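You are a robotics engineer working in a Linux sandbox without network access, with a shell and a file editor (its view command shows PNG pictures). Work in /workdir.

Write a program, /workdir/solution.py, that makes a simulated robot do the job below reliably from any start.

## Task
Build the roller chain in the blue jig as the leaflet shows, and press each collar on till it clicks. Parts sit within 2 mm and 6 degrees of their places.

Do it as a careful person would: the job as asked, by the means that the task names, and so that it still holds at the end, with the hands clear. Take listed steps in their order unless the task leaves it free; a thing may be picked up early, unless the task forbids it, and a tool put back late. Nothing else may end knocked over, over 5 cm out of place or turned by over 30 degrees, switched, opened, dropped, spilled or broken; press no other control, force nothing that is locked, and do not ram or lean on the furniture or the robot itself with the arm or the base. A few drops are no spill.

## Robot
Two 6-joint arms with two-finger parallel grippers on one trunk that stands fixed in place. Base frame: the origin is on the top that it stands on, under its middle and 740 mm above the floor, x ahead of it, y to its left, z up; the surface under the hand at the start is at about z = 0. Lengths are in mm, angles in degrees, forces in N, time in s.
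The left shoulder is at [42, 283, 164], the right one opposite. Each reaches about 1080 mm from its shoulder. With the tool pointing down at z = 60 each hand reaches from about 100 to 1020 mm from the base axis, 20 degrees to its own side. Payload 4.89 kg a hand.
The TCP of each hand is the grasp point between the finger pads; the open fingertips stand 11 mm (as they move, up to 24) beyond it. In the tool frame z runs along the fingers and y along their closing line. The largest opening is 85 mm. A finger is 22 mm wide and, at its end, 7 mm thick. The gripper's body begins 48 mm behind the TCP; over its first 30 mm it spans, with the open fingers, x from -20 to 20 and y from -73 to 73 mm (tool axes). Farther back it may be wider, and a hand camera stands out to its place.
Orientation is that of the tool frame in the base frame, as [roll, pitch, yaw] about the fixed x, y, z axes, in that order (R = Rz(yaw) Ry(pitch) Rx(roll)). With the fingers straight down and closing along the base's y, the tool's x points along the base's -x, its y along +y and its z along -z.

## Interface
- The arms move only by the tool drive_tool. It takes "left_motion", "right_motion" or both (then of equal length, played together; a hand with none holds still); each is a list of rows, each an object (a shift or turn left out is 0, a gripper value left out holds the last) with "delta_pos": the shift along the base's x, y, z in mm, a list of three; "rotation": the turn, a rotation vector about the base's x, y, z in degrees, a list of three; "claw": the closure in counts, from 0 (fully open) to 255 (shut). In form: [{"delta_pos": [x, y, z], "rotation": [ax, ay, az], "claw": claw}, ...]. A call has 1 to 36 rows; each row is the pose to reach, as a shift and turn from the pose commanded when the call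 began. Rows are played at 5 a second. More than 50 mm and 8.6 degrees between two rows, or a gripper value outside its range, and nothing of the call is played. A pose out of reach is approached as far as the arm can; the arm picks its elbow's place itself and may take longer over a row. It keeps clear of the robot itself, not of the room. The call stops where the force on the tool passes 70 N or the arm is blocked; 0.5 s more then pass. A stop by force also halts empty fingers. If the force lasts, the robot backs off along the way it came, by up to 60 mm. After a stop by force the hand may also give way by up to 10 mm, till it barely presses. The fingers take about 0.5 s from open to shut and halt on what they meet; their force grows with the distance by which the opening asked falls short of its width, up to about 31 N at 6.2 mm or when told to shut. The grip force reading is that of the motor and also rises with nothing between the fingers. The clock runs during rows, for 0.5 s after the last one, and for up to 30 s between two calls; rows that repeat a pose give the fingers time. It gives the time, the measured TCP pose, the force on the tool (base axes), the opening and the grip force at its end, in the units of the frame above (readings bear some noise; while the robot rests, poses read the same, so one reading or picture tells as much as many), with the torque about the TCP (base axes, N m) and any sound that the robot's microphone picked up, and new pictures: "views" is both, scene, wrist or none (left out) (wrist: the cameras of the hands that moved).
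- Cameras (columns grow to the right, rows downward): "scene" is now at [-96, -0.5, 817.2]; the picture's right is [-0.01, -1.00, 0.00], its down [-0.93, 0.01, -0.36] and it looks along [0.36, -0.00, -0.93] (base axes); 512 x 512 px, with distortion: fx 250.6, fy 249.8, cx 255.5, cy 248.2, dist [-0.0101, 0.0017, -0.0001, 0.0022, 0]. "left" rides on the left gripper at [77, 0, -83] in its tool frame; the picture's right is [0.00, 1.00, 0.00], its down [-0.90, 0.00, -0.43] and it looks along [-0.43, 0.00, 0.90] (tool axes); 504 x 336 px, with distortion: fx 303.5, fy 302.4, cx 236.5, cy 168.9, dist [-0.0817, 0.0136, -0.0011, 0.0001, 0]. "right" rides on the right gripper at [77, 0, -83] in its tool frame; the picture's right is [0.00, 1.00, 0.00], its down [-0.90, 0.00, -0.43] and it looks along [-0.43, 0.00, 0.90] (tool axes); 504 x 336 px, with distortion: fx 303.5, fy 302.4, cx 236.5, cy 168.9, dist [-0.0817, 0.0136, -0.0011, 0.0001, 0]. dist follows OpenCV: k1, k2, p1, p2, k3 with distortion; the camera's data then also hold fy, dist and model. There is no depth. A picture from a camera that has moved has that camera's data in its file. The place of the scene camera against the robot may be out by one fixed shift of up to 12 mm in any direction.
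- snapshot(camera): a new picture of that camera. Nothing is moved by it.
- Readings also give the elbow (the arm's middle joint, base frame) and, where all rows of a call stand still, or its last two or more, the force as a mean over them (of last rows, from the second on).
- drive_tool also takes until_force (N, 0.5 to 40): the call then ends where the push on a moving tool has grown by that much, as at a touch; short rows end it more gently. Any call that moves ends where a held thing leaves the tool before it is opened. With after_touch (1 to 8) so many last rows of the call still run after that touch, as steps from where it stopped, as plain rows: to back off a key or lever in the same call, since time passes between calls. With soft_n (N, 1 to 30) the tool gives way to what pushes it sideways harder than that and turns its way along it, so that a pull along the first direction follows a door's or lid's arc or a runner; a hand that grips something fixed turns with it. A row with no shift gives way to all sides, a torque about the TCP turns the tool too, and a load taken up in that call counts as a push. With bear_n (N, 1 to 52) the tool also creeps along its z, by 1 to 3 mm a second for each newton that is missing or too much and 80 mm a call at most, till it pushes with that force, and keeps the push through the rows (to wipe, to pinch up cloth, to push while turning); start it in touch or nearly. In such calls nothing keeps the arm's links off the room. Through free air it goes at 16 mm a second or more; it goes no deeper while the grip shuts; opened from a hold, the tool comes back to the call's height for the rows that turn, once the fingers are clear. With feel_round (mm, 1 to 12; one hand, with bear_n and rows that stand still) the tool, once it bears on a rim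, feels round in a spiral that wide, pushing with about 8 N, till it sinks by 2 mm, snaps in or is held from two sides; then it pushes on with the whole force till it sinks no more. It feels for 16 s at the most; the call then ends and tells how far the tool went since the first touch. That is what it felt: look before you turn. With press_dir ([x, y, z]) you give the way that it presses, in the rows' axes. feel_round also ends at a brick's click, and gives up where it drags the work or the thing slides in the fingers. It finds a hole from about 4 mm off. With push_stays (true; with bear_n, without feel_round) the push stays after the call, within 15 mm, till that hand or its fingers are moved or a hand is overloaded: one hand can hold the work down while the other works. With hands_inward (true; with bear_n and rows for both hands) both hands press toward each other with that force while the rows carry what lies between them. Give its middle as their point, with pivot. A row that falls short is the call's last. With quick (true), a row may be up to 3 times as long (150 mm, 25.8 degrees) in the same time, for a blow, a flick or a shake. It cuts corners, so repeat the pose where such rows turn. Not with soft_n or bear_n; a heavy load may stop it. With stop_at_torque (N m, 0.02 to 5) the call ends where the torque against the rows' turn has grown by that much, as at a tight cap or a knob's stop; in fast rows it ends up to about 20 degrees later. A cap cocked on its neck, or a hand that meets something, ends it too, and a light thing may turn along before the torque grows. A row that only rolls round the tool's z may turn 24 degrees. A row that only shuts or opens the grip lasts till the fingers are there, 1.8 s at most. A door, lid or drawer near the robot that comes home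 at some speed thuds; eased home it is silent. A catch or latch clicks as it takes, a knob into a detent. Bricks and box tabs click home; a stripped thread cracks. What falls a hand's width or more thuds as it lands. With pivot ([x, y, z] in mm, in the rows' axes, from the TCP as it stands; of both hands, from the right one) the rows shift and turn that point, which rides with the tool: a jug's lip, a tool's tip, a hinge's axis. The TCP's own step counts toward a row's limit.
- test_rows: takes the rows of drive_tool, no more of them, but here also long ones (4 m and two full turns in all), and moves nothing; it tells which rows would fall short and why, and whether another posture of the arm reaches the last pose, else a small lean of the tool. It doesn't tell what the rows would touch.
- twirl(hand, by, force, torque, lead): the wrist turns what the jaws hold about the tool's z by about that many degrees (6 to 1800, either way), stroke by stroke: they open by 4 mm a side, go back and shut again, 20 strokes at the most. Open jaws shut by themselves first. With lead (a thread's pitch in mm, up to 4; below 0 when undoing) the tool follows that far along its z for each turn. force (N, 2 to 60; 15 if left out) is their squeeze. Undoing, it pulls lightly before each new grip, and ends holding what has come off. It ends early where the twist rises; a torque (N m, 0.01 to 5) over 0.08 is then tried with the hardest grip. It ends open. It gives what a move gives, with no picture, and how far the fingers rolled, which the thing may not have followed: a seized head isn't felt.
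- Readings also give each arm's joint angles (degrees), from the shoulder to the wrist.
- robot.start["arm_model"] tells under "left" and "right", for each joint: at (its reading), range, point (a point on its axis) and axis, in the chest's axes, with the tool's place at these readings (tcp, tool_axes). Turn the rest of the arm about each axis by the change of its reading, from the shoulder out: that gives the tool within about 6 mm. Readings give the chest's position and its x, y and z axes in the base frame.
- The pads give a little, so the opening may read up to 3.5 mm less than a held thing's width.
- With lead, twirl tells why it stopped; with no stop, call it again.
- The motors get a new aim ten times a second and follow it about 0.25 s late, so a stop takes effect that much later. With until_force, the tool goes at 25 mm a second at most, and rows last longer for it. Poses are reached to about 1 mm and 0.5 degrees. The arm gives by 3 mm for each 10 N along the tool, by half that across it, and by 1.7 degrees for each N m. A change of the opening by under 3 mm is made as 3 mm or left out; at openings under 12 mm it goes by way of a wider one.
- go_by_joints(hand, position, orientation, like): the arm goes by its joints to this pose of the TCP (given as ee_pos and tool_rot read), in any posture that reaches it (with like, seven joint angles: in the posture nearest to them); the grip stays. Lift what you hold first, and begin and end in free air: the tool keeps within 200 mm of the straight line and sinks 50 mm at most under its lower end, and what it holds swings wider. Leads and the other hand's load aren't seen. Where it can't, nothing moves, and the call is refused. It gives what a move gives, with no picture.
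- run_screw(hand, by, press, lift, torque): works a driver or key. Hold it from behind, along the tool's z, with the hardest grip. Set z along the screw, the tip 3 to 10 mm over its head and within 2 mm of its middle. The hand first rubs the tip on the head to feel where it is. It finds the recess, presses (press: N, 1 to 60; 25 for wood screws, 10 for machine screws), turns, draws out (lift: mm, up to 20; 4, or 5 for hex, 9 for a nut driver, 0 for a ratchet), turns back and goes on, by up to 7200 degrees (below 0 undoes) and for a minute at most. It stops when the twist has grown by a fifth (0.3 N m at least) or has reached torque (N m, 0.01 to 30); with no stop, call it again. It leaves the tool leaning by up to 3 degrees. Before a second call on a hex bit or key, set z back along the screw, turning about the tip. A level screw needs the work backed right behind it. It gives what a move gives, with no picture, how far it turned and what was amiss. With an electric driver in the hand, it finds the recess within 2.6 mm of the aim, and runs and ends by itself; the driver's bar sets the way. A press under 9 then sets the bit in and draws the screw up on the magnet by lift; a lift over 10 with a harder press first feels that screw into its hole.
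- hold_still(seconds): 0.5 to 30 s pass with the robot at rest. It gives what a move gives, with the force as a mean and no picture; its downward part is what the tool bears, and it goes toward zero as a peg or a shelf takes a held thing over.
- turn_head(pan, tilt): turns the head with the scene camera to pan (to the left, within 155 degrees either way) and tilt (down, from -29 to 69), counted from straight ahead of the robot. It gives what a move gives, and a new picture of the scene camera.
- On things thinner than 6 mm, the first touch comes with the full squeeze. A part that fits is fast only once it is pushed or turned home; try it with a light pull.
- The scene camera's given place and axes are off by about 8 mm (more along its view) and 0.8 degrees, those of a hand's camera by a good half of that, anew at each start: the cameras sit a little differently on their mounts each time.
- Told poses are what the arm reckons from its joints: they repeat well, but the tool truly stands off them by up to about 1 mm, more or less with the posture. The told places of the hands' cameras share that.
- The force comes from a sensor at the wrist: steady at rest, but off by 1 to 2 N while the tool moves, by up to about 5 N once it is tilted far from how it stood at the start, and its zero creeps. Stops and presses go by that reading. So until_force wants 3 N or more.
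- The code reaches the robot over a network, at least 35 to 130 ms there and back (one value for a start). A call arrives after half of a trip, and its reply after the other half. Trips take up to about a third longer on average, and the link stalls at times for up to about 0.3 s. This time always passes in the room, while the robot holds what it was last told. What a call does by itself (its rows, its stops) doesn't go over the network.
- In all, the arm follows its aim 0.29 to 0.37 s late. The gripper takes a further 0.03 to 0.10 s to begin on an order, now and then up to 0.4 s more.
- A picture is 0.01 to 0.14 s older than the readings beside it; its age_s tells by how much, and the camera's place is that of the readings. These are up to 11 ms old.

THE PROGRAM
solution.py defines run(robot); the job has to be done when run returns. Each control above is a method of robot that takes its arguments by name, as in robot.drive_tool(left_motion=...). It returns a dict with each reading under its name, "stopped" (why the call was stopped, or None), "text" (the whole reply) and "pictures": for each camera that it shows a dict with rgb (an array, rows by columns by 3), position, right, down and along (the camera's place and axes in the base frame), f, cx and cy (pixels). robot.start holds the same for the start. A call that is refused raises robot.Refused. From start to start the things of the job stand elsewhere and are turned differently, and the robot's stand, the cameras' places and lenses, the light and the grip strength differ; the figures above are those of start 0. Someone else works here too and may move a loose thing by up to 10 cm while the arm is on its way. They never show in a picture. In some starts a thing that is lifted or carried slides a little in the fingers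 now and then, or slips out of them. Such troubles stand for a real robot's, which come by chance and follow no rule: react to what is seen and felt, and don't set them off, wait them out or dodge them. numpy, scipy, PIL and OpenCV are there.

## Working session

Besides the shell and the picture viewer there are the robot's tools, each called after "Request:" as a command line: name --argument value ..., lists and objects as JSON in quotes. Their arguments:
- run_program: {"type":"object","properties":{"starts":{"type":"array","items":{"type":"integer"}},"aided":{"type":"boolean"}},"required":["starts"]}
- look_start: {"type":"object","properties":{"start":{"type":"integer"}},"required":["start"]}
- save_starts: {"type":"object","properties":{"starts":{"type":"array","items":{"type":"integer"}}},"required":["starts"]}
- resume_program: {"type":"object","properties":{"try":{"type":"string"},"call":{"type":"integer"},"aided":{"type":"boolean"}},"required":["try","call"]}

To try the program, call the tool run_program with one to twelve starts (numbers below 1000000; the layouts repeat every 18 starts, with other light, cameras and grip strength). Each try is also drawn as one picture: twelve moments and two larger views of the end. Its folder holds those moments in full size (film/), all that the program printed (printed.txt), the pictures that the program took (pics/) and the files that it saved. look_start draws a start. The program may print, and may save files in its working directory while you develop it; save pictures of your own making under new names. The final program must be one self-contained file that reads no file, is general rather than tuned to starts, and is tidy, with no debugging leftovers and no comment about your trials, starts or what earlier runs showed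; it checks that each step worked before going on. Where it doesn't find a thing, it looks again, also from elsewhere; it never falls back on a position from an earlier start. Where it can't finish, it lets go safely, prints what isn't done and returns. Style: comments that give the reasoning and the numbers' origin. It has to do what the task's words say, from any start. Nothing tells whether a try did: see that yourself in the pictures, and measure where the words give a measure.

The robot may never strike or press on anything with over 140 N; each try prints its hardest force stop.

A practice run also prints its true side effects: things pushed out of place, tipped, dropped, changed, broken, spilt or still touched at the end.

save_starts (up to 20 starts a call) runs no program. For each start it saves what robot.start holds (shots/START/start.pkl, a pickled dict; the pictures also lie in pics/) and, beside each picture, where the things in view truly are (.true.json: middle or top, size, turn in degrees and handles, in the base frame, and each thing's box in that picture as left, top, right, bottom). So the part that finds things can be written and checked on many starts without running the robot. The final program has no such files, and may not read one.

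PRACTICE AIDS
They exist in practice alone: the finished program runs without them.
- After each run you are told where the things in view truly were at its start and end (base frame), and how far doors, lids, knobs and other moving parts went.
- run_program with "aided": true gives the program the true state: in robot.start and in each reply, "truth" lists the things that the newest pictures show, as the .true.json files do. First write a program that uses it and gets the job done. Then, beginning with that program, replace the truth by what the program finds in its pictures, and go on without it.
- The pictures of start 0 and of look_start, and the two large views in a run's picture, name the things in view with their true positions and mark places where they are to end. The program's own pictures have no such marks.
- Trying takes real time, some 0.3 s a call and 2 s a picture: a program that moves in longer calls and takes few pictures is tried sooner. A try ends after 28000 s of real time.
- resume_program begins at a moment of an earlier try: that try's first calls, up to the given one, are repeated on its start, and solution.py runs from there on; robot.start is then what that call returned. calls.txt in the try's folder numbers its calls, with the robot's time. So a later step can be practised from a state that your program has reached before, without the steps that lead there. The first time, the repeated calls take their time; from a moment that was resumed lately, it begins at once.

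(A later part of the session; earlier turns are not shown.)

```bash
cd /workdir; cat src/c_picture.py
```

```text
# ---------------------------------------------------------------------------------------------
# Pictures, and fitting outlines to their edges
# ---------------------------------------------------------------------------------------------

# Where a hand camera is told to sit in the tool frame, and its right, down and along there.
CAMERA_PLACE = np.array([77.0, 0.0, -83.0])
CAMERA_AXES = np.array([[0.0, 1.0, 0.0], [-0.9026, 0.0, -0.4305], [-0.4305, 0.0, 0.9026]])


def chroma_of(rgb):
    """Log ratios red/green and blue/green, which don't depend on how bright the light is."""
    logs = np.log(rgb + 6)
    return logs[..., ::2] - logs[..., 1:2]


class Camera:
    """What is learnt of a camera: its mounting error, its channels' gains and its remaining tint to red."""

    def __init__(self):
        self.shift, self.rotation, self.gains, self.tint = np.zeros(3), np.eye(3), np.ones(3, np.float32), 0.0

    def set_error(self, error):
        self.shift, self.rotation = np.array(error[:3]), turn(error[3:], 1.0)


class Picture:
    def __init__(self, data, camera, tool=None, opening=85.0):
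        """tool is the (place, axes) of the hand that carries the camera, if one does."""
        self.data, self.camera, self.tool, self.opening = data, camera, tool, opening
        self.told_axes = np.array([data["right"], data["down"], data["along"]], float)
        self.raw = cv2.GaussianBlur(data["rgb"].astype(np.float32), (0, 0), 0.6)

    @property
    def eye(self):
        return self.data["position"] + self.camera.shift @ self.told_axes

    @property
    def axes(self):
        return self.camera.rotation @ self.told_axes

    def foreseen(self, tool, opening):
        """The same hand camera at another (place, axes) of its hand, to tell what it would show."""
        view = copy(self)
        view.data = {**self.data, "position": tool[0] + tool[1] @ CAMERA_PLACE}
        view.told_axes, view.tool, view.opening = CAMERA_AXES @ tool[1].T, tool, opening
        return view

    def pixels(self, points):
        """Projects points with OpenCV's lens model; those far outside the view get -1000."""
        local = (points - self.eye) @ self.axes.T
        depth = np.maximum(local[..., 2], 1e-3)
        x, y = local[..., 0] / depth, local[..., 1] / depth
        k1, k2, p1, p2, k3 = self.data["dist"]
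        r2 = x * x + y * y
        radial = 1 + r2 * (k1 + r2 * (k2 + r2 * k3))
        column = self.data["f"] * (x * radial + 2 * p1 * x * y + p2 * (r2 + 2 * x * x)) + self.data["cx"]
        row = self.data["fy"] * (y * radial + p1 * (r2 + 2 * y * y) + 2 * p2 * x * y) + self.data["cy"]
        return np.where(r2[..., None] < 4, np.stack([column, row], -1), -1000.0)

    def shows(self, points, border=3):
        """Whether points are inside the picture and not behind the hand's own fingers."""
        pixels = self.pixels(points)
        rows, columns = self.raw.shape[:2]
        shown = ((pixels >= border) & (pixels < (columns - border, rows - border))).all(-1)
        if self.tool is not None:
            place, axes = self.tool
            eye, rays = (self.eye - place) @ axes, (points - self.eye) @ axes + 1e-9
            for half, y0, y1, z0, z1 in finger_boxes(self.opening):
                for side in (1, -1):
                    a = ((-half, side * y0, z0) - eye) / rays
                    b = ((half, side * y1, z1) - eye) / rays
                    enters, leaves = np.minimum(a, b).max(-1), np.maximum(a, b).min(-1)
                    shown &= (enters > leaves) | (enters > 0.99)
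        return shown

    def sample(self, image, pixels, mode=cv2.INTER_LINEAR):
        return cv2.remap(image, pixels.astype(np.float32), None, mode, borderMode=cv2.BORDER_REPLICATE)

    def at(self, image, points):
        return self.sample(image, self.pixels(points)[None])[0]

    @cached_property
    def clipped(self):
        return ramp(self.raw, 225, 250)

    @cached_property
    def smooth(self):
        """The picture in balance. A clipped channel is raised to the brightest one, so that white stays white."""
        balanced = self.raw * self.camera.gains
        return balanced + self.clipped * (balanced.max(2, keepdims=True) - balanced)

    @cached_property
    def chroma(self):
        return chroma_of(self.smooth)

    @cached_property
    def mat_brightness(self):
        return float(np.average(self.smooth[..., 1], weights=self.colour("mat") + 1e-6))

    def colour(self, name):
        """How much each pixel, from 0 to 1, has that colour.

        Measured chromas: mat (-0.69, -0.2), up to (-0.35, -0.15) in glare; jig (-0.35, 0.31);
        steel and white things (0, -0.05); wood (0.23, -0.39); brass (0.2, -0.75); fence (0.5, -0.1).
        """
        red, blue = self.chroma[..., 0] - self.camera.tint, self.chroma[..., 1]
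        if name == "mat":
            return ramp(red, -0.2, -0.32) * ramp(blue, 0.06, -0.02) * ramp(blue, -0.55, -0.4)
        if name == "blue":
            return ramp(blue, 0.08, 0.2) * ramp(red, -0.05, -0.15)
        if name == "grey":
            return ramp(red, -0.42, -0.14) * ramp(red, 0.2, 0.1) * ramp(blue, 0.2, 0.1) * ramp(blue, -0.32, -0.2)
        if name == "brass":
            # Where it glints, the red and green channels clip and the blue ratio shrinks.
            blue = blue - 0.3 * self.clipped[..., 0] * (1 - self.clipped[..., 2])
            return ramp(blue, -0.42, -0.6) * ramp(red, -0.2, -0.02) * ramp(self.smooth[..., 0], 28, 48)
        if name == "wood":
            return ramp(red, 0.08, 0.16) * ramp(blue, -0.18, -0.28) * ramp(blue, -0.65, -0.55)
        return ramp(red, 0.22, 0.32) * ramp(blue, -0.28, -0.2)

    def patches(self, name):
        """A colour as a picture whose edges can be fitted."""
        return cv2.GaussianBlur(100 * self.colour(name), (0, 0), 0.8)

    def edges(self, outline, reach, image=None):
        """Looks across an outline, up to reach pixels, for the strongest change of colour.

        Gives the edge pixels, the outline's normals there and the edges' strengths (0 if unseen).
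        """
        image = self.smooth if image is None else image
        pixels = self.pixels(outline[:, 0])
        along = self.pixels(outline[:, 0] + 0.1 * outline[:, 1]) - pixels
        along /= np.linalg.norm(along, axis=1, keepdims=True) + 1e-9
        normals = along[:, ::-1] * (1, -1)
        steps = np.arange(-reach - 0.5, reach + 0.51, 0.25)
        line = pixels[:, None] + normals[:, None] * steps[None, :, None]
        profile = sum(self.sample(image, line + k * along[:, None], cv2.INTER_CUBIC) for k in (-0.7, 0, 0.7)) / 3
        slope = np.linalg.norm(np.atleast_3d(profile[:, 4:] - profile[:, :-4]), axis=2)
        before, here, after, steps = slope[:, :-2], slope[:, 1:-1], slope[:, 2:], steps[3:-3]
        peaks = np.where((here >= before) & (here > after), here, 0)
        best = np.arange(len(outline)), np.argmax(peaks * np.exp(-0.7 * (steps / reach) ** 2), axis=1)
        curve = np.minimum(before[best] - 2 * here[best] + after[best], -1e-6)
        offsets = steps[best[1]] + 0.25 * np.clip(0.5 * (before[best] - after[best]) / curve, -1, 1)
        return pixels + normals * offsets[:, None], normals, peaks[best] * self.shows(outline[:, 0])

    def support(self, outline, image=None):
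        """The share of an outline's shown points that have an edge within a pixel; 1.5 for blurred patches."""
        found, _, strength = self.edges(outline, 2.5 if image is None else 3.5, image)
        miss = np.linalg.norm(found - self.pixels(outline[:, 0]), axis=1) / (1 if image is None else 1.5)
        shown = self.shows(outline[:, 0]).sum()
        return float((ramp(strength, 3, 9) * ramp(miss, 1.4, 0.7)).sum() / max(shown, len(outline) / 2))


def fit(pictures, outline_of, start, spread, reaches, images=None):
    """Moves the parameters of outline_of(parameters) until it lies on the pictures' edges.

    spread says how far each parameter may be expected to stray from its start. Edges are sought
    anew in each round, with shorter reach; the Cauchy loss disregards those of other things.
    """
    start = np.array(start, float)
    values = start.copy()
    for reach in reaches:
        outline = outline_of(values)
        found = [picture.edges(outline, reach, image)
                 for picture, image in zip(pictures, images or [None] * len(pictures))]
        weights = [ramp(strength, 3, 12) for _, _, strength in found]
        scale = max(0.4, reach / 5)
        for _ in range(4):
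            def misses(trial):
                points = outline_of(trial)[:, 0]
                return np.concatenate([((picture.pixels(points) - pixels) * normals).sum(1)
                                       for picture, (pixels, normals, _) in zip(pictures, found)])
            miss = misses(values)
            slopes = np.stack([(misses(values + 0.01 * step) - miss) / 0.01 for step in np.eye(len(values))], 1)
            weight = np.concatenate(weights) / (scale ** 2 + miss ** 2)
            prior = 1 / np.square(spread)
            values -= np.linalg.solve(slopes.T @ (slopes * weight[:, None]) + np.diag(prior),
                                      slopes.T @ (weight * miss) + prior * (values - start))
    outline_of(values)
    return values


def fit_part(pictures, part, spread, reaches=(3, 2, 1.5), axes=np.eye(3)):
    """The part where the pictures show it; spread is for its shift and its turn along axes."""
    def trial(values):
        return part.moved(axes @ values[:3], axes @ values[3:])

    def outline_of(values):
        moved = trial(values)
        return placed(outline, moved.origin, moved.axes)

    def hues(picture):
        """A round side shows stripes of light that are stronger than its edges, but all of one hue."""
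        patches = picture.patches(COLOUR[part.kind])
        return patches if part.kind in ROUND else np.dstack([picture.smooth, patches])

    images = [hues(picture) if part.lying else None for picture in pictures]
    outline = seen_outline(pictures[-1], part)
    found = trial(fit(pictures, outline_of, np.zeros(6), np.maximum(spread, 1e-3), reaches, images))
    found.score = min(picture.support(placed(seen_outline(picture, found), found.origin, found.axes), image)
                      for picture, image in zip(pictures, images))
    return found


def seen_outline(picture, part):
    """The edges to look for, in the part's frame: those of its top face, unless it lies on its side."""
    eye = (picture.eye - part.origin) @ part.axes
    if part.kind == "pin":
        return pin_outline(eye, part.lying)
    if not part.lying:
        return OUTLINE[part.kind]
    # The faces now stand upright and mirror the mat, which leaves the near half of the curved side.
    contour, height, thick = CONTOUR[part.kind], HEIGHT[part.kind], HEIGHT["plate"]
    near = contour[(np.cross(contour[:, 1], UP) * (eye - contour[:, 0])).sum(1) > 0.1 * np.linalg.norm(eye)]
    across = contour[:, 0] @ np.cross(UP, eye)
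    ends = [segment(end, end + height * UP, 6) for end in contour[[across.argmin(), across.argmax()], 0]]
    window = [raised(near[abs(near[:, 0, 0]) < 14], z) for z in (thick, height - thick) if part.kind == "link"]
    return np.concatenate([near, raised(near, height), *ends, *window])


def pin_outline(eye, lying):
    """A lying pin shows its silhouette, a standing one its tip and what the shank leaves of its head."""
    def shadow(points):
        rays = points - eye
        return (rays @ null_space(eye[None]) * (eye @ eye) / (rays @ eye)[:, None]).astype(np.float32)

    hulls = [piece[cv2.convexHull(shadow(piece), returnPoints=False)[:, 0]] for piece in PIECES["pin"]]
    outline = OUTLINE["pin"]
    if lying:
        outline = np.concatenate([segment(a, b, math.ceil(np.linalg.norm(b - a) / 2))
                                  for hull in hulls for a, b in zip(hull, np.roll(hull, 1, axis=0))])
    depths = np.array([[cv2.pointPolygonTest(flat, point, True) for point in shadow(outline[:, 0]).tolist()]
                       for flat in map(shadow, hulls)])
    return outline[depths.max(0) < 0.3 if lying else (outline[:, 0, 2] > HEAD_TOP) | (depths[1] < -0.6)]
```

```bash
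cd /workdir; cat src/d_find.py
```

```text
# ---------------------------------------------------------------------------------------------
# Finding the jig and the parts
# ---------------------------------------------------------------------------------------------

def grid_points(xs, ys, z):
    x, y = np.meshgrid(xs, ys, indexing="ij")
    return np.stack([x, y, np.full_like(x, z)], -1)


def disc(radius):
    return cv2.getStructuringElement(cv2.MORPH_ELLIPSE, (2 * radius + 1, 2 * radius + 1))


def balance(pictures):
    """Sets a camera's gains by the mat, the commonest colour on the bench; a camera's cast may be strong."""
    points = grid_points(np.arange(100, 430, 6.0), np.arange(-450, 250, 6.0), 0.0).reshape(-1, 3)
    seen = mat = np.concatenate([picture.at(picture.raw, points)[picture.shows(points)] for picture in pictures])
    for _ in range(3):
        miss = abs(chroma_of(seen) - np.median(chroma_of(mat), axis=0)).max(1)
        mat = seen[miss <= np.quantile(miss, 0.4)]
    pictures[0].camera.gains = np.float32((42, 90, 73)) / np.median(mat, axis=0)


def find_jig(picture, low, high):
    """The middle and axes of the longest blue bar between two corners, or None."""
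    points = grid_points(np.arange(low[0], high[0], 2.0), np.arange(low[1], high[1], 2.0), JIG_TOP)
    blue = (picture.sample(picture.colour("blue"), picture.pixels(points)) > 0.5) & picture.shows(points)
    labels, count = ndimage.label(ndimage.binary_closing(blue, iterations=3))
    best, least = None, 0.35
    for label in 1 + np.argsort(np.bincount(labels.ravel(), minlength=2)[1:])[::-1][:min(count, 8)]:
        middle, sides, angle = cv2.minAreaRect(points[labels == label][:, :2].astype(np.float32))
        # A side face adds up to 10 mm to the width, hence the looser measure across.
        wrong = abs(max(sides) / (2 * JIG_HALF[0]) - 1) + 0.4 * abs(min(sides) / (2 * JIG_HALF[1]) - 1)
        if wrong < least:
            yaw = wrap(angle + (90 if sides[1] > sides[0] else 0) - 90, 180) + 90
            best, least = (np.array([*middle, 0.0]), turn(UP, yaw)), wrong
    return best


def calibrate(pictures, jig):
    """Fits the camera's mounting error and the jig's place to pictures of the jig from one hand.

    Gives the jig as this arm reckons it, and how well the worst picture agrees.
    """
    camera = pictures[0].camera
    balance(pictures)

    def jig_at(values):
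        return np.array([values[0], values[1], 0.0]), turn(UP, values[2])

    def outline_of(outline):
        def trial(values):
            camera.set_error(values[3:])
            return placed(outline, *jig_at(values))
        return trial

    # The told camera places can be 30 pixels out, so first match the blue patch alone.
    spread = np.array([10, 10, 2, 5, 5, 5, 0.5, 0.5, 0.5])
    values = np.r_[jig[0][:2], bearing(jig[1][:, 0]), np.zeros(6)]
    patches = [picture.patches("blue") for picture in pictures]
    values = fit(pictures, outline_of(JIG_RIM), values, spread, (45, 30, 20, 12, 8), patches)
    values = fit(pictures, outline_of(JIG_RIM), values, spread, (8, 5))
    whole = np.concatenate([JIG_RIM, JIG_MARKS])
    values = fit(pictures, outline_of(whole), values, spread, (4, 3, 2, 2))
    face = placed(np.concatenate([segment((-140, y, JIG_TOP), (140, y, JIG_TOP), 30) for y in (-18, 18)]),
                  *jig_at(values))[:, 0]
    seen = np.concatenate([picture.at(picture.chroma, face)[picture.shows(face)] for picture in pictures])
    # The mat's redness depends on glare; the jig's doesn't.
    camera.tint = float(np.median(seen[:, 0])) + 0.35
    rim = placed(JIG_RIM, *jig_at(values))
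    return jig_at(values), min(picture.support(rim[picture.shows(rim[:, 0])]) for picture in pictures)


def align(scene, jig):
    """Corrects the scene camera's told place, which puts things up to 25 mm out, by the known jig."""
    def rim(values):
        scene.camera.set_error(values)
        return placed(JIG_RIM, *jig)

    fit([scene], rim, np.zeros(6), (7, 7, 9, 0.6, 0.6, 0.6), (12, 8, 5, 3, 2), [scene.patches("blue")])


class Plan:
    """A picture laid out flat on the bench, to be searched for round edges and faces.

    A level plane at another height shows as this plan scaled about the point under the camera.
    """

    def __init__(self, picture):
        self.picture, self.eye = picture, picture.eye
        self.step = self.eye[2] / 380  # a little finer than the pixels
        centre = self.eye - picture.axes[2] * self.eye[2] / picture.axes[2, 2]
        offsets = np.arange(-430, 430) * self.step
        self.points = grid_points(centre[0] + offsets, centre[1] + offsets, 0.0)
        self.pixels = picture.pixels(self.points)
        coarse = picture.shows(self.points[2::4, 2::4]).astype(np.uint8)
        self.shown = cv2.erode(cv2.resize(coarse, self.pixels.shape[:2], interpolation=cv2.INTER_NEAREST),
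                               np.ones((7, 7), np.uint8)).astype(np.float32)
        flat = cv2.GaussianBlur(picture.sample(np.log(picture.smooth + 20), self.pixels), (0, 0), 0.7)
        down, across = np.gradient(flat, axis=(0, 1))
        xx, yy, xy = (down * down).sum(2), (across * across).sum(2), (down * across).sum(2)
        # An edge's direction as a doubled angle, so that light on dark counts like dark on light.
        weight = self.shown / (xx + yy + 0.05 ** 2)
        self.direction = ((xx - yy) * weight, 2 * xy * weight)

    def colour(self, name):
        return self.picture.sample(self.picture.colour(name), self.pixels) * self.shown

    def scale(self, z):
        return self.eye[2] / (self.eye[2] - z)

    def lifted(self, image, z):
        """An image of the plan, moved so that each cell tells of the point at height z over it."""
        scale = self.scale(z)
        under = (self.eye[:2] - self.points[0, 0, :2]) / self.step
        matrix = np.array([[scale, 0, under[1] * (1 - scale)], [0, scale, under[0] * (1 - scale)]])
        return cv2.warpAffine(image, matrix, image.shape, flags=cv2.INTER_LINEAR | cv2.WARP_INVERSE_MAP)

    def offsets(self, z, radius):
        size = self.step / self.scale(z)
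        half = int(radius / size) + 3
        return *(np.mgrid[-half:half + 1, -half:half + 1] * size), size

    def ring(self, z, radius):
        """How much of a circle at that height is lined with edges."""
        x, y, size = self.offsets(z, radius)
        r2 = x * x + y * y + 1e-9
        weight = np.exp(-0.5 * ((np.sqrt(r2) - radius) / (0.7 * size)) ** 2)
        weight /= weight.sum()
        kernels = ((x * x - y * y) / r2 * weight, 2 * x * y / r2 * weight)
        return self.lifted(sum(cv2.filter2D(field, -1, kernel) for field, kernel in zip(self.direction, kernels)), z)

    def face(self, image, z, inner, outer):
        """The mean of an image over a flat ring at that height."""
        x, y, size = self.offsets(z, outer)
        r = np.hypot(x, y)
        kernel = ramp(r, outer + size / 2, outer - size / 2) * ramp(r + size * (inner == 0), inner - size / 2, inner + size / 2)
        return self.lifted(cv2.filter2D(image, -1, kernel / kernel.sum()), z)

    def bar(self, image, z, length, width, yaw):
        """By how much an image is greater within a level bar than beside it and beyond its ends."""
        x, y, _ = self.offsets(z, length / 2 + 9)
        along, across = (abs(x * way[0] + y * way[1]) for way in (heading(yaw), heading(yaw + 90)))
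        along, across = along - length / 2, across - width / 2
        zones = ((along < -3) & (across < -1.5), (along < -7) & (abs(across - 4.5) < 1.5), (abs(along - 6) < 2) & (across < 0))
        kernel = sum(sign * zone / zone.sum() for sign, zone in zip((1, -1, -1), zones))
        return self.lifted(cv2.filter2D(image, -1, kernel), z)

    def peaks(self, score, least, apart, most=16):
        """The places, best first, where score is the greatest of its surroundings."""
        size = 2 * int(apart / self.step) + 1
        cells = np.argwhere((score >= least) & (score == cv2.dilate(score, np.ones((size, size), np.uint8))))
        cells = sorted(map(tuple, cells), key=lambda cell: -score[cell])[:most]
        return [(self.points[cell].copy(), float(score[cell])) for cell in cells]


# Spreads of fits: a part slides over its floor, turns on it too, or may lean on something.
SLIDING, TURNING, LEANING = (3, 3, 0, 0, 0, 0), (3, 3, 0, 0, 0, 5), (3, 3, 6, 10, 10, 5)


def find_pins(plan, floor, ground):
    """Standing pins: a steel rim on ground of that colour and a small steel disc straight over it."""
    grey, rim, top = plan.colour("grey"), floor + HEAD_TOP, floor + HEIGHT["pin"]
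    head = plan.ring(rim, HEAD_RADIUS).clip(0) * plan.face(grey, rim, 4.5, 6.5)
    tip = plan.ring(top, TIP_RADIUS).clip(0) * plan.face(grey, top, 0, 1.8)
    on_ground = ramp(plan.face(plan.colour(ground), floor, 9.5, 13), 0.1, 0.3)
    pins = []
    for place, score in plan.peaks(np.sqrt(abs(head * (tip + 0.1))) * on_ground, 0.22, 12):
        pin = fit_part([plan.picture], resting("pin", place + floor * UP), SLIDING, (2, 1.5))
        pins.append(replace(pin, score=pin.score * min(1.0, score / 0.45)))
    return pins


def find_lying(plan, kind, length, width, z, known):
    """Steel parts on their sides: grey bars that aren't known parts. A pin's head may be at either end."""
    grey, yaws = plan.colour("grey"), np.arange(0, 180, 15)
    if kind == "link":
        # Close the window, 12 mm wide, between its two plates.
        grey = cv2.morphologyEx(grey, cv2.MORPH_CLOSE, disc(round(9 / plan.step)))
    elif kind == "plate":
        # Only its upper edge shows, which is too thin for these steps of yaw.
        grey = cv2.dilate(grey, disc(round((width - HEIGHT[kind]) / 2 / plan.step)))
    scores = np.array([plan.bar(grey, z, length, width, yaw) for yaw in yaws])
    parts = []
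    for place, _ in plan.peaks(cv2.GaussianBlur(scores.max(0), (0, 0), 1.0), 0.5, 25, 5):
        row, column = np.round((place - plan.points[0, 0])[:2] / plan.step).astype(int)
        yaw = yaws[scores[:, row, column].argmax()]
        guesses = [resting(kind, place, yaw + turned, True) for turned in ((90, -90) if kind == "pin" else (-5, 0, 5))]
        if not any(other.score > 0.85 and in_line(plan.picture, guesses[0], other) for other in known):
            fits = [fit_part([plan.picture], guess, TURNING, (5, 3, 2, 1.5)) for guess in guesses]
            parts.append(max(fits, key=lambda part: part.score))
    # Half hidden, too many things look like a bar.
    return [part for part in parts if plan.picture.shows(part.body, border=8).all()]


def find_plates(plan, top):
    """Outer plates and roller links: two steel eyes a pitch apart, with steel between them."""
    picture, grey = plan.picture, plan.colour("grey")
    eye = (plan.ring(top, HOLE_RADIUS) + plan.ring(top, EYE_RADIUS)).clip(0) * plan.face(grey, top, 6, 10.5) ** 2
    eyes = [place + top * UP for place, _ in plan.peaks(eye, 0.4, 10, 30)]
    parts = []
    for a, b in combinations(eyes, 2):
        face = np.linspace(a, b, 13)[2:-2]
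        if abs(gap(a, b) - PITCH) > 4.5 or picture.at(picture.colour("grey"), face).mean() < 0.7:
            continue
        # Plates are 1.6 to 3 times as bright as the mat and yellowish, links 0.8 to 1.9 times and bluish.
        red, blue = np.median(picture.at(picture.chroma, face), axis=0) - (picture.camera.tint, 0)
        brightness = np.median(picture.at(picture.smooth, face)[:, 1]) / picture.mat_brightness
        beside = np.concatenate([face + 19 * heading(bearing(b - a) + side) for side in (90, -90)])
        on_rest = picture.at(picture.colour("wood"), beside).mean() > 0.25
        kind = "plate" if brightness + 5 * (red - blue) + 0.5 * on_rest > 1.95 else "link"
        if top < HEIGHT[kind]:
            continue
        part = fit_part([picture], resting(kind, (a + b) / 2 - HEIGHT[kind] * UP, bearing(b - a)), TURNING)
        leaning = part if part.score > 0.8 else fit_part([picture], part, LEANING, (4, 3, 2, 1.5))
        parts.append(leaning if leaning.lean > 5 else part)
    return parts


def find_brass(plan):
    """Rough places of collars, whichever way they lie: small patches of brass."""
    brass, z = plan.colour("brass"), 13.0
    score = plan.face(brass, z, 0, 8.5) - plan.face(brass + 0.5 * plan.colour("wood"), z, 13, 17)
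    return [Part("collar", place + (z - HEIGHT["collar"]) * UP, np.eye(3), min(1.0, value / 0.5))
            for place, value in plan.peaks(score, 0.25, 14)]


def find_parts(plan, on_edge=False):
    parts = [*find_pins(plan, 0.0, "mat"), *find_pins(plan, JIG_TOP, "blue"), *find_brass(plan),
             *find_plates(plan, HEIGHT["plate"]), *find_plates(plan, HEIGHT["link"]),
             *find_plates(plan, HEIGHT["link"] + JIG_TOP)]
    return [*parts, *find_lying(plan, "pin", HEIGHT["pin"], 2 * SHANK_RADIUS, 6.0, parts),
            *find_lying(plan, "link", LENGTH, HEIGHT["link"], 14.0, parts),
            *(find_lying(plan, "plate", LENGTH + 3, 10.0, 21.0, parts) if on_edge else ())]


def measure(pictures, part, floors):
    """The part as two close looks from different heights show it, on whichever floor they agree on."""
    def trials(yaw, lying, spread):
        for floor in floors:
            trial = resting(kind, np.r_[part.middle[:2], floor], yaw, lying)
            trial = trial.moved((sight * (trial.middle[2] - part.middle[2]) / sight[2]) * (1, 1, 0))
            yield fit_part(pictures, trial, spread, (6, 4, 3, 2, 1.5))

    kind, sight, yaw = part.kind, part.middle - pictures[-1].eye, bearing(part.axes[:, 0])
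    best = max(trials(yaw, part.lying, SLIDING if kind in ROUND and not part.lying else TURNING), key=lambda trial: trial.score)
    others = []
    if best.score < 0.8 and kind == "collar":
        others = [trial for yaw in range(0, 180, 20) for trial in trials(yaw, True, (3, 3, 0, 0, 0, 10))]
    elif best.score < 0.8 and kind != "pin":
        others = [fit_part(pictures, start, LEANING, (8, 6, 4, 3, 2, 1.5)) for start in (part, best)]
    return max([best, *others], key=lambda trial: trial.score)


def in_line(picture, part, other):
    """Whether the picture shows the two at one spot, as one part taken for two heights would be."""
    if part.kind != other.kind and (part.kind in ROUND or other.kind in ROUND):
        return False
    a, b = ((each.middle if part.lying or other.lying else each.top) - picture.eye for each in (part, other))
    return np.linalg.norm(np.cross(a, b)) < 11 * np.linalg.norm(a)
```

```bash
cd /workdir; cat src/e_arm.py src/f_bench.py
```

```text
# ---------------------------------------------------------------------------------------------
# The arms. A pose is [x, y, z, yaw, pitch] of the TCP. At yaw 0 the fingers close along y, with
# the camera on the robot's side; a positive pitch turns the camera up about the closing line.
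# ---------------------------------------------------------------------------------------------

SIDE = {"right": 1, "left": -1}
OTHER = {"right": "left", "left": "right"}

# From robot.start["arm_model"].
BASE_X, BASE_Y, SHOULDER_Z = 60.0, 420.0, 164.0
UPPER_ARM, FOREARM, OFFSET, NECK, HAND = 425.0, 392.2, 134.0, 100.0, 242.0


def make_pose(place, yaw, pitch=0.0):
    return np.array([*place, yaw, pitch], float)


def at_height(pose, z):
    return make_pose((pose[0], pose[1], z), *pose[3:])


def tool_axes(pose):
    ahead, pitch = heading(pose[3]), math.radians(pose[4])
    return np.array([math.sin(pitch) * UP - math.cos(pitch) * ahead, heading(pose[3] + 90),
                     -math.cos(pitch) * UP - math.sin(pitch) * ahead]).T


def pose_of(place, axes):
    return make_pose(place, bearing(axes[:, 1]) - 90, math.degrees(math.atan2(axes[2, 0], -axes[2, 2])))


def arm_base(hand):
    return np.array([BASE_X, -BASE_Y * SIDE[hand], 0.0])


def arm_heading(hand, wrist):
    """Where the arm's plane points: it passes the wrist by OFFSET on the outer side."""
    reach = wrist - arm_base(hand)
    return bearing(reach) - SIDE[hand] * math.degrees(math.asin(OFFSET / max(OFFSET, gap(reach, (0, 0)))))


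def unwound(hand, pose):
    """The pose with its yaw counted so that turning to it never takes the wrist through its stop."""
    ahead = arm_heading(hand, pose[:3] - HAND * tool_axes(pose)[:, 2])
    return make_pose(pose[:3], ahead + wrap(pose[3] - ahead), pose[4])


def parked(hand, swing):
    """High over the bench. Swung inward, the arm turns its wide shoulder away from the parts."""
    side = SIDE[hand]
    return make_pose(arm_base(hand) + turn(UP, side * swing) @ (380, side * OFFSET, 640), side * swing)


def row_of_balls(a, b, radius, count):
    return np.c_[np.linspace(a, b, count), np.full(count, radius)]


# Balls as x, y, z and radius, sized from the pictures and from the poses that test_rows refuses.
HEAD_MOUNT = np.concatenate([row_of_balls((0, 0, 10), (0, 0, 65), 34, 3),
                             row_of_balls((-20, 0, 105), (-240, 0, 620), 35, 14), [(-96, 0, 830, 65)]])
# A block overhangs the mount's foot, and the robot doesn't keep clear of it by itself: its two corners.
BLOCK = np.array([(-50.0, -27.0, 80.0), (73.0, 27.0, 105.0)])
MOUNT_SOLIDS = [arc(0, 30, 60, 16)[:, 0], np.array(list(product(*BLOCK.T)))]
# The gripper: linkage, body, fingers, the camera on its bracket, and a housing opposite to it.
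GRIPPER = np.array([(0, 45, -68, 22), (0, -45, -68, 22), (0, 0, -100, 38), (0, 25, -28, 20), (0, -25, -28, 20),
                    (0, 0, 5, 18), (40, 0, -108, 24), (68, 0, -97, 20),
                    *((-44, y, z, 21) for y in (8, -8) for z in (-95, -122))], float)


def arm_balls(hand, pose):
    """Balls that fill the arm, as (base to upper arm, elbow to wrist, hand); None if out of reach."""
    axes, base = tool_axes(pose), arm_base(hand)
    wrist = pose[:3] - HAND * axes[:, 2]
    direction = arm_heading(hand, wrist)
    ahead, left = heading(direction), heading(direction + 90)
    inward, shoulder = SIDE[hand] * left, base + SHOULDER_Z * UP
    neck = np.cross(axes[:, 2], left)
    # Keep off the wrist's singular posture and 7 degrees off its last joint's stops.
    if np.linalg.norm(neck) < 0.6 or abs(math.degrees(math.atan2(neck @ axes[:, 1], -neck @ axes[:, 0]))) > 168:
        return None
    knuckle = wrist - NECK * neck / np.linalg.norm(neck) - OFFSET * inward
    out, up = (knuckle - shoulder) @ ahead, knuckle[2] - SHOULDER_Z
    span = math.hypot(out, up)
    # The elbow folds to a span of 118 mm and stretches to 817 mm.
    if gap(wrist, base) < OFFSET + 30 or not 128 < span < 806:
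        return None
    rise = math.atan2(up, out) + math.acos((UPPER_ARM ** 2 + span ** 2 - FOREARM ** 2) / (2 * UPPER_ARM * span))
    if rise > math.radians(170):
        return None
    elbow = shoulder + UPPER_ARM * (math.cos(rise) * ahead + math.sin(rise) * UP)
    beside = OFFSET * inward
    upper = [[(*(base + 10 * UP), 76)], row_of_balls(base + 70 * UP, shoulder, 83, 3),
             row_of_balls(shoulder + beside / 2, shoulder + beside, 63, 2),
             row_of_balls(shoulder + beside, elbow + beside, 54, 9)]
    lower = [row_of_balls(elbow + beside, elbow, 61, 3), row_of_balls(elbow, knuckle, 44, 10),
             row_of_balls(knuckle, knuckle + beside, 45, 4)]
    grip = [row_of_balls(knuckle + beside, wrist, 45, 3), row_of_balls(wrist, pose[:3] - 140 * axes[:, 2], 39, 3),
            np.c_[pose[:3] + GRIPPER[:, :3] @ axes.T, GRIPPER[:, 3]]]
    return tuple(np.concatenate(balls) for balls in (upper, lower, grip))


def ball_gap(a, b):
    return float((np.linalg.norm(a[:, None, :3] - b[:, :3], axis=2) - a[:, 3:] - b[:, 3]).min())


@cache
def finger_points(opening):
    """Points on the faces of both fingers, at most 6 mm apart, in the tool frame."""
    points = []
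    for half, y0, y1, z0, z1 in finger_boxes(opening)[:3]:
        lines = [np.linspace(a, b, int((b - a) / 6) + 2) for a, b in ((-half, half), (y0, y1), (z0, z1))]
        box = np.stack(np.meshgrid(*lines, indexing="ij"), -1)
        face = np.ones(box.shape[:3], bool)
        face[1:-1, 1:-1, 1:-1] = False
        points += [box[face], box[face] * (1, -1, 1)]
    return np.concatenate(points)


# ---------------------------------------------------------------------------------------------
# The bench: what stands on it, and how much room that leaves
# ---------------------------------------------------------------------------------------------

class Leaflet:
    """An A3 sheet that stands like a tent, given by the middle of its front edge and its yaw."""
    HALF, LENGTH, DEPTH, LEAN = 210.0, 297.0, 200.0, 63.0
    SLOPE = turn((0, 1, 0), -LEAN)[:, 0]

    def __init__(self, values):
        self.first = self.values = np.array(values, float)

    @classmethod
    def outline(cls, values, inset=0.0):
        """Its front edge and the lower part of its sides, which have the mat behind them."""
        a, b = (cls.SLOPE * inset + (0, side * (cls.HALF - inset), 0) for side in (1, -1))
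        edges = [segment(a, b, 20), segment(a, a + 170 * cls.SLOPE, 10), segment(b, b + 170 * cls.SLOPE, 10)]
        return placed(np.concatenate(edges), np.array([values[0], values[1], 0.0]), turn(UP, values[2]))

    @classmethod
    def find_all(cls, scene, nearest):
        """Tries all places beyond x = nearest for a frame that is white within and not without."""
        white = cv2.GaussianBlur(scene.colour("grey"), (0, 0), 1.5)
        places = grid_points(np.arange(nearest, 640, 10.0), np.arange(-560, 760, 12.0), 0.0).reshape(-1, 3)
        yaws = np.arange(-24, 25, 4.0)
        scores = np.array([sum(sign * scene.sample(white, scene.pixels(
            places[:, None] + cls.outline((0, 0, yaw), 14 * sign)[:, 0])).mean(1) for sign in (1, -1)) for yaw in yaws])
        leaflets = []
        while scores.max() > 0.4:
            yaw, k = np.unravel_index(scores.argmax(), scores.shape)
            leaflets.append(cls(fit([scene], cls.outline, (*places[k, :2], yaws[yaw]), (10, 10, 3), (4, 3, 2), [100 * white])))
            scores[:, abs(places[:, 1] - places[k, 1]) < 1.8 * cls.HALF] = 0
        return leaflets

    def refine(self, pictures):
        """The scene camera may be 20 mm out; the calibrated hand cameras know better."""
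        images = [picture.patches("mat") for picture in pictures]
        self.values = fit(pictures, self.outline, self.first, (10, 10, 2), (22, 14, 8, 4, 3), images)

    def distance(self, points):
        local = (points - (*self.values[:2], 0)) @ turn(UP, self.values[2])
        deep, across, z = local[..., 0], local[..., 1], local[..., 2]
        front = z * self.SLOPE[0] - deep * self.SLOPE[2]
        outside = np.maximum(np.maximum(front, z - self.LENGTH * self.SLOPE[2]), deep - self.DEPTH)
        return np.hypot(np.maximum(outside, 0), np.maximum(abs(across) - self.HALF, 0))


class Bench:
    CELL = 2.0
    SURE = 0.75  # parts score 0.8 or more, their look-alikes 0.7 at the most

    def __init__(self, scene, jig):
        self.jig, self.overviews, self.plate_falls = jig, [], []
        self.loose, self.built, self.refuted = [], [], []  # the last weren't there on a close look
        self.leaflets = Leaflet.find_all(scene, jig[0][0] + 90)
        # The mat ends at a wall on the right and at the back.
        wide = grid_points(np.arange(0, 1000, 8.0), np.arange(-1100, 400, 8.0), 0.0)
        mat = (scene.sample(scene.colour("mat"), scene.pixels(wide)) > 0.5) & scene.shows(wide)
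        mat = wide[ndimage.binary_opening(mat, np.ones((5, 5)))]
        self.right_wall, self.back_wall = mat[:, 1].min(), mat[:, 0].max()
        self.points = grid_points(np.arange(-60, 660, self.CELL), np.arange(self.right_wall, jig[0][1] + 520, self.CELL), 0.0)
        self.bare, self.red = np.zeros((2, *self.points.shape[:2]), bool)

    def on_grid(self, plan, image):
        scale, corner = self.CELL / plan.step, (self.points[0, 0] - plan.points[0, 0]) / plan.step
        return cv2.warpAffine(image, np.array([[scale, 0, corner[1]], [0, scale, corner[0]]]), self.bare.shape[::-1],
                              flags=cv2.INTER_LINEAR | cv2.WARP_INVERSE_MAP) > 0.5

    def note(self, picture, close_to=None):
        """Takes in what a hand camera shows, and gives the cells that it saw and those that were bare.

        A cell is bare if mat shows behind its foot or behind the point 12 mm over it. From afar a
        cell may be hidden by anything, so only a close look can take the bareness away again.
        """
        plan = Plan(picture)
        mat, red = plan.colour("mat"), plan.colour("red")
        seen = self.on_grid(plan, np.minimum(plan.shown, plan.lifted(plan.shown, BOARD_TOP)))
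        if close_to is None:
            self.overviews = self.overviews[-11:] + [picture]
            for leaflet in self.leaflets:
                leaflet.refine(self.overviews)
        else:
            self.bare &= ~(seen & (np.linalg.norm(self.points[..., :2] - close_to[:2], axis=2) < 50))
        bare = self.on_grid(plan, np.maximum(mat, plan.lifted(mat, BOARD_TOP)))
        self.bare |= bare
        self.red |= self.on_grid(plan, np.minimum(red, plan.lifted(red, FENCE_TOP - 6)))
        self.note_parts(plan, close_to)
        return seen, bare

    def note_parts(self, plan, close_to):
        picture = plan.picture
        found = []
        for part in sorted(find_parts(plan, on_edge=bool(self.plate_falls)), key=lambda part: -part.score):
            sight = np.linspace(picture.eye, part.middle, 120)
            printed = any(leaflet.distance(sight).min() < 4 for leaflet in self.leaflets)
            twice = any(in_line(picture, part, other) for other in found + self.built)
            # The chain's bright rims look like bars.
            twice |= part.lying and any(other.meets(sight, 2) for other in self.built)
            on_jig = abs(part.into(*self.jig).middle)
            post = part.kind == "pin" and gap(on_jig, (POST_X, 0)) < 14
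            # A plate on its edge looks like the jig's label or a dish's rim, so it counts only where one has fallen.
            rim = part.kind == "plate" and part.lying and (
                gap(on_jig, (0, JIG_HALF[1])) < 16 or all(gap(part.middle, place) > 180 for place in self.plate_falls))
            if part.score >= self.SURE and not (printed or twice or post or rim):
                found.append(part)
        for old in self.loose:
            spots = old.middle + (old.body - old.middle) * 0.7
            gone = picture.shows(spots).all() and picture.at(picture.colour("mat"), spots).mean() > 0.85
            gone |= close_to is not None and gap(old.middle, close_to) < 25
            if not gone and not any(in_line(picture, new, old) for new in found):
                found.append(old)
        self.loose = found

    def doubt(self, part):
        return sum(other.kind == part.kind and gap(other.middle, part.middle) < 30 for other in self.refuted)

    def trusted(self):
        """The loose parts, without what has twice turned out to be something else."""
        return [part for part in self.loose if self.doubt(part) < 2]

    def in_the_way(self, part):
        """Whether the fingers, which reach 31 mm to either side of the chain, could meet the part."""
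        x, y, _ = abs(part.into(*self.jig).body).T
        return bool(((x < JIG_HALF[0]) & (y < 33)).any())

    def floors(self, part):
        """The heights at which a part that was seen there may rest."""
        x, y, _ = abs(part.into(*self.jig).middle)
        if x < JIG_HALF[0] + 10 and y < JIG_HALF[1] + 10:
            return {0.0, JIG_TOP, *(round(other.top[2], 1) for other in self.built if other.kind not in ROUND)}
        return {0.0, BOARD_TOP, REST_TOP, FENCE_TOP}

    def room(self, hand, pose, others):
        """How many mm the arm keeps from walls, leaflets, the head's mount, itself and other balls."""
        balls = arm_balls(hand, pose)
        if balls is None:
            return -math.inf
        upper, lower, grip = balls
        moving = np.concatenate([upper[4:], lower, grip])
        x, y, radius = moving[:, 0], moving[:, 1], moving[:, 3]
        # The robot keeps 15 mm from itself, and 40 mm from the same arm's shoulder; the walls are known to 10 mm.
        itself = min(ball_gap(moving, others) - 15, ball_gap(grip, upper) - 40, ball_gap(grip[6:], lower[:12]) - 15)
        walls = min((y - radius).min() - self.right_wall, self.back_wall - (x + radius).max()) - 10
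        low_things = (moving[:, 2] - radius)[:-len(GRIPPER)].min() - FENCE_TOP
        # The fingers' balls are 7 mm wider than the fingers.
        block = (np.linalg.norm(moving[:, :3] - moving[:, :3].clip(*BLOCK), axis=1) - radius).min() + 7
        leaflets = [(leaflet.distance(moving[:, :3]) - radius).min() for leaflet in self.leaflets]
        return min(itself, walls, low_things, block, *leaflets)


class Relief:
    """The heights of the low things round a place, in cells of 1 mm, for the fingers to keep off."""
    HALF = 180
    UNKNOWN_TOP = 30.0  # over the rest, the board and the samples, and under the fingers' linkage

    def __init__(self, bench, centre, target=None):
        self.corner = centre[:2] - self.HALF
        # Things narrower than 40 mm are parts, which are drawn below from what is known of them.
        covered = (~bench.bare).astype(np.uint8)
        wide = covered & cv2.dilate(cv2.morphologyEx(covered, cv2.MORPH_OPEN, disc(10)), disc(4))
        fence = covered & cv2.dilate(bench.red.astype(np.uint8), disc(1))
        wide, fence = (cv2.warpAffine(
            mask, np.c_[np.eye(2), (self.corner - bench.points[0, 0, :2])[::-1]] / bench.CELL, (2 * self.HALF,) * 2,
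            flags=cv2.INTER_NEAREST | cv2.WARP_INVERSE_MAP, borderMode=cv2.BORDER_REPLICATE) for mask in (wide, fence))
        # What the target stands or leans on is no higher than its lowest point, or is left to be felt.
        propped = target and (target.floor > 6 or 1 < target.lean < 50)
        standing = max(0.0, target.floor - 3 * (target.lean > 1)) if propped else self.UNKNOWN_TOP
        if target and not propped:
            wide[cv2.dilate(self.footprint(target.body).astype(np.uint8), disc(7)) > 0] = 0
        self.height = np.maximum(wide * standing, fence * FENCE_TOP)
        origin, axes = bench.jig
        self.height[self.footprint(origin + (JIG_RIM[:, 0] * (1.025, 1.15, 1)) @ axes.T)] = 0
        solids = [origin + solid[:, 0] @ axes.T for solid in JIG_SOLIDS] + MOUNT_SOLIDS
        for points in solids + [part.body for part in bench.loose + bench.built if part is not target]:
            self.height = np.maximum(self.height, self.footprint(points) * round(points[:, 2].max(), 1))
        self.levels = np.unique(self.height)[1:]
        self.distance = np.array([cv2.distanceTransform((self.height < level).astype(np.uint8), cv2.DIST_L2, 5)
                                  for level in self.levels] + [np.full(self.height.shape, 999, np.float32)])

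    def footprint(self, points):
        hull = cv2.convexHull(np.round(points[:, 1::-1] - self.corner[::-1]).astype(np.int32))
        return cv2.fillConvexPoly(np.zeros((2 * self.HALF,) * 2, np.uint8), hull, 1) > 0

    def cells(self, points):
        return tuple(np.clip(np.round(points[:, :2] - self.corner).astype(int), 0, 2 * self.HALF - 1).T)

    def hidden(self, part, eye):
        """The share of a part, and of a margin round it, that can't be seen from there."""
        points = part.top + (part.body - part.middle)[::6] * (1.4, 1.4, 0)
        rays = np.linspace(points, points + 0.6 * (eye - points), 30).reshape(-1, 3)
        return float((self.height[self.cells(rays)] > rays[:, 2]).reshape(30, -1).any(0).mean())

    def clearance(self, points, z):
        """How far points are, sideways, from everything that reaches up to z."""
        return self.distance[(np.searchsorted(self.levels, z), *self.cells(points))]

    def room(self, pose, opening):
        """How many mm the gripper keeps, sideways, from everything that reaches up to it."""
        fingers, body = finger_points(opening), GRIPPER[GRIPPER[:, 2] < -50]
        points = pose[:3] + np.concatenate([fingers, body[:, :3]]) @ tool_axes(pose).T
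        radius = np.r_[np.zeros(len(fingers)), body[:, 3]]
        lowest = points[:, 2] - radius
        if lowest[len(fingers):].min() < 12:
            return -math.inf
        return float((self.clearance(points, lowest) - radius).min())
```

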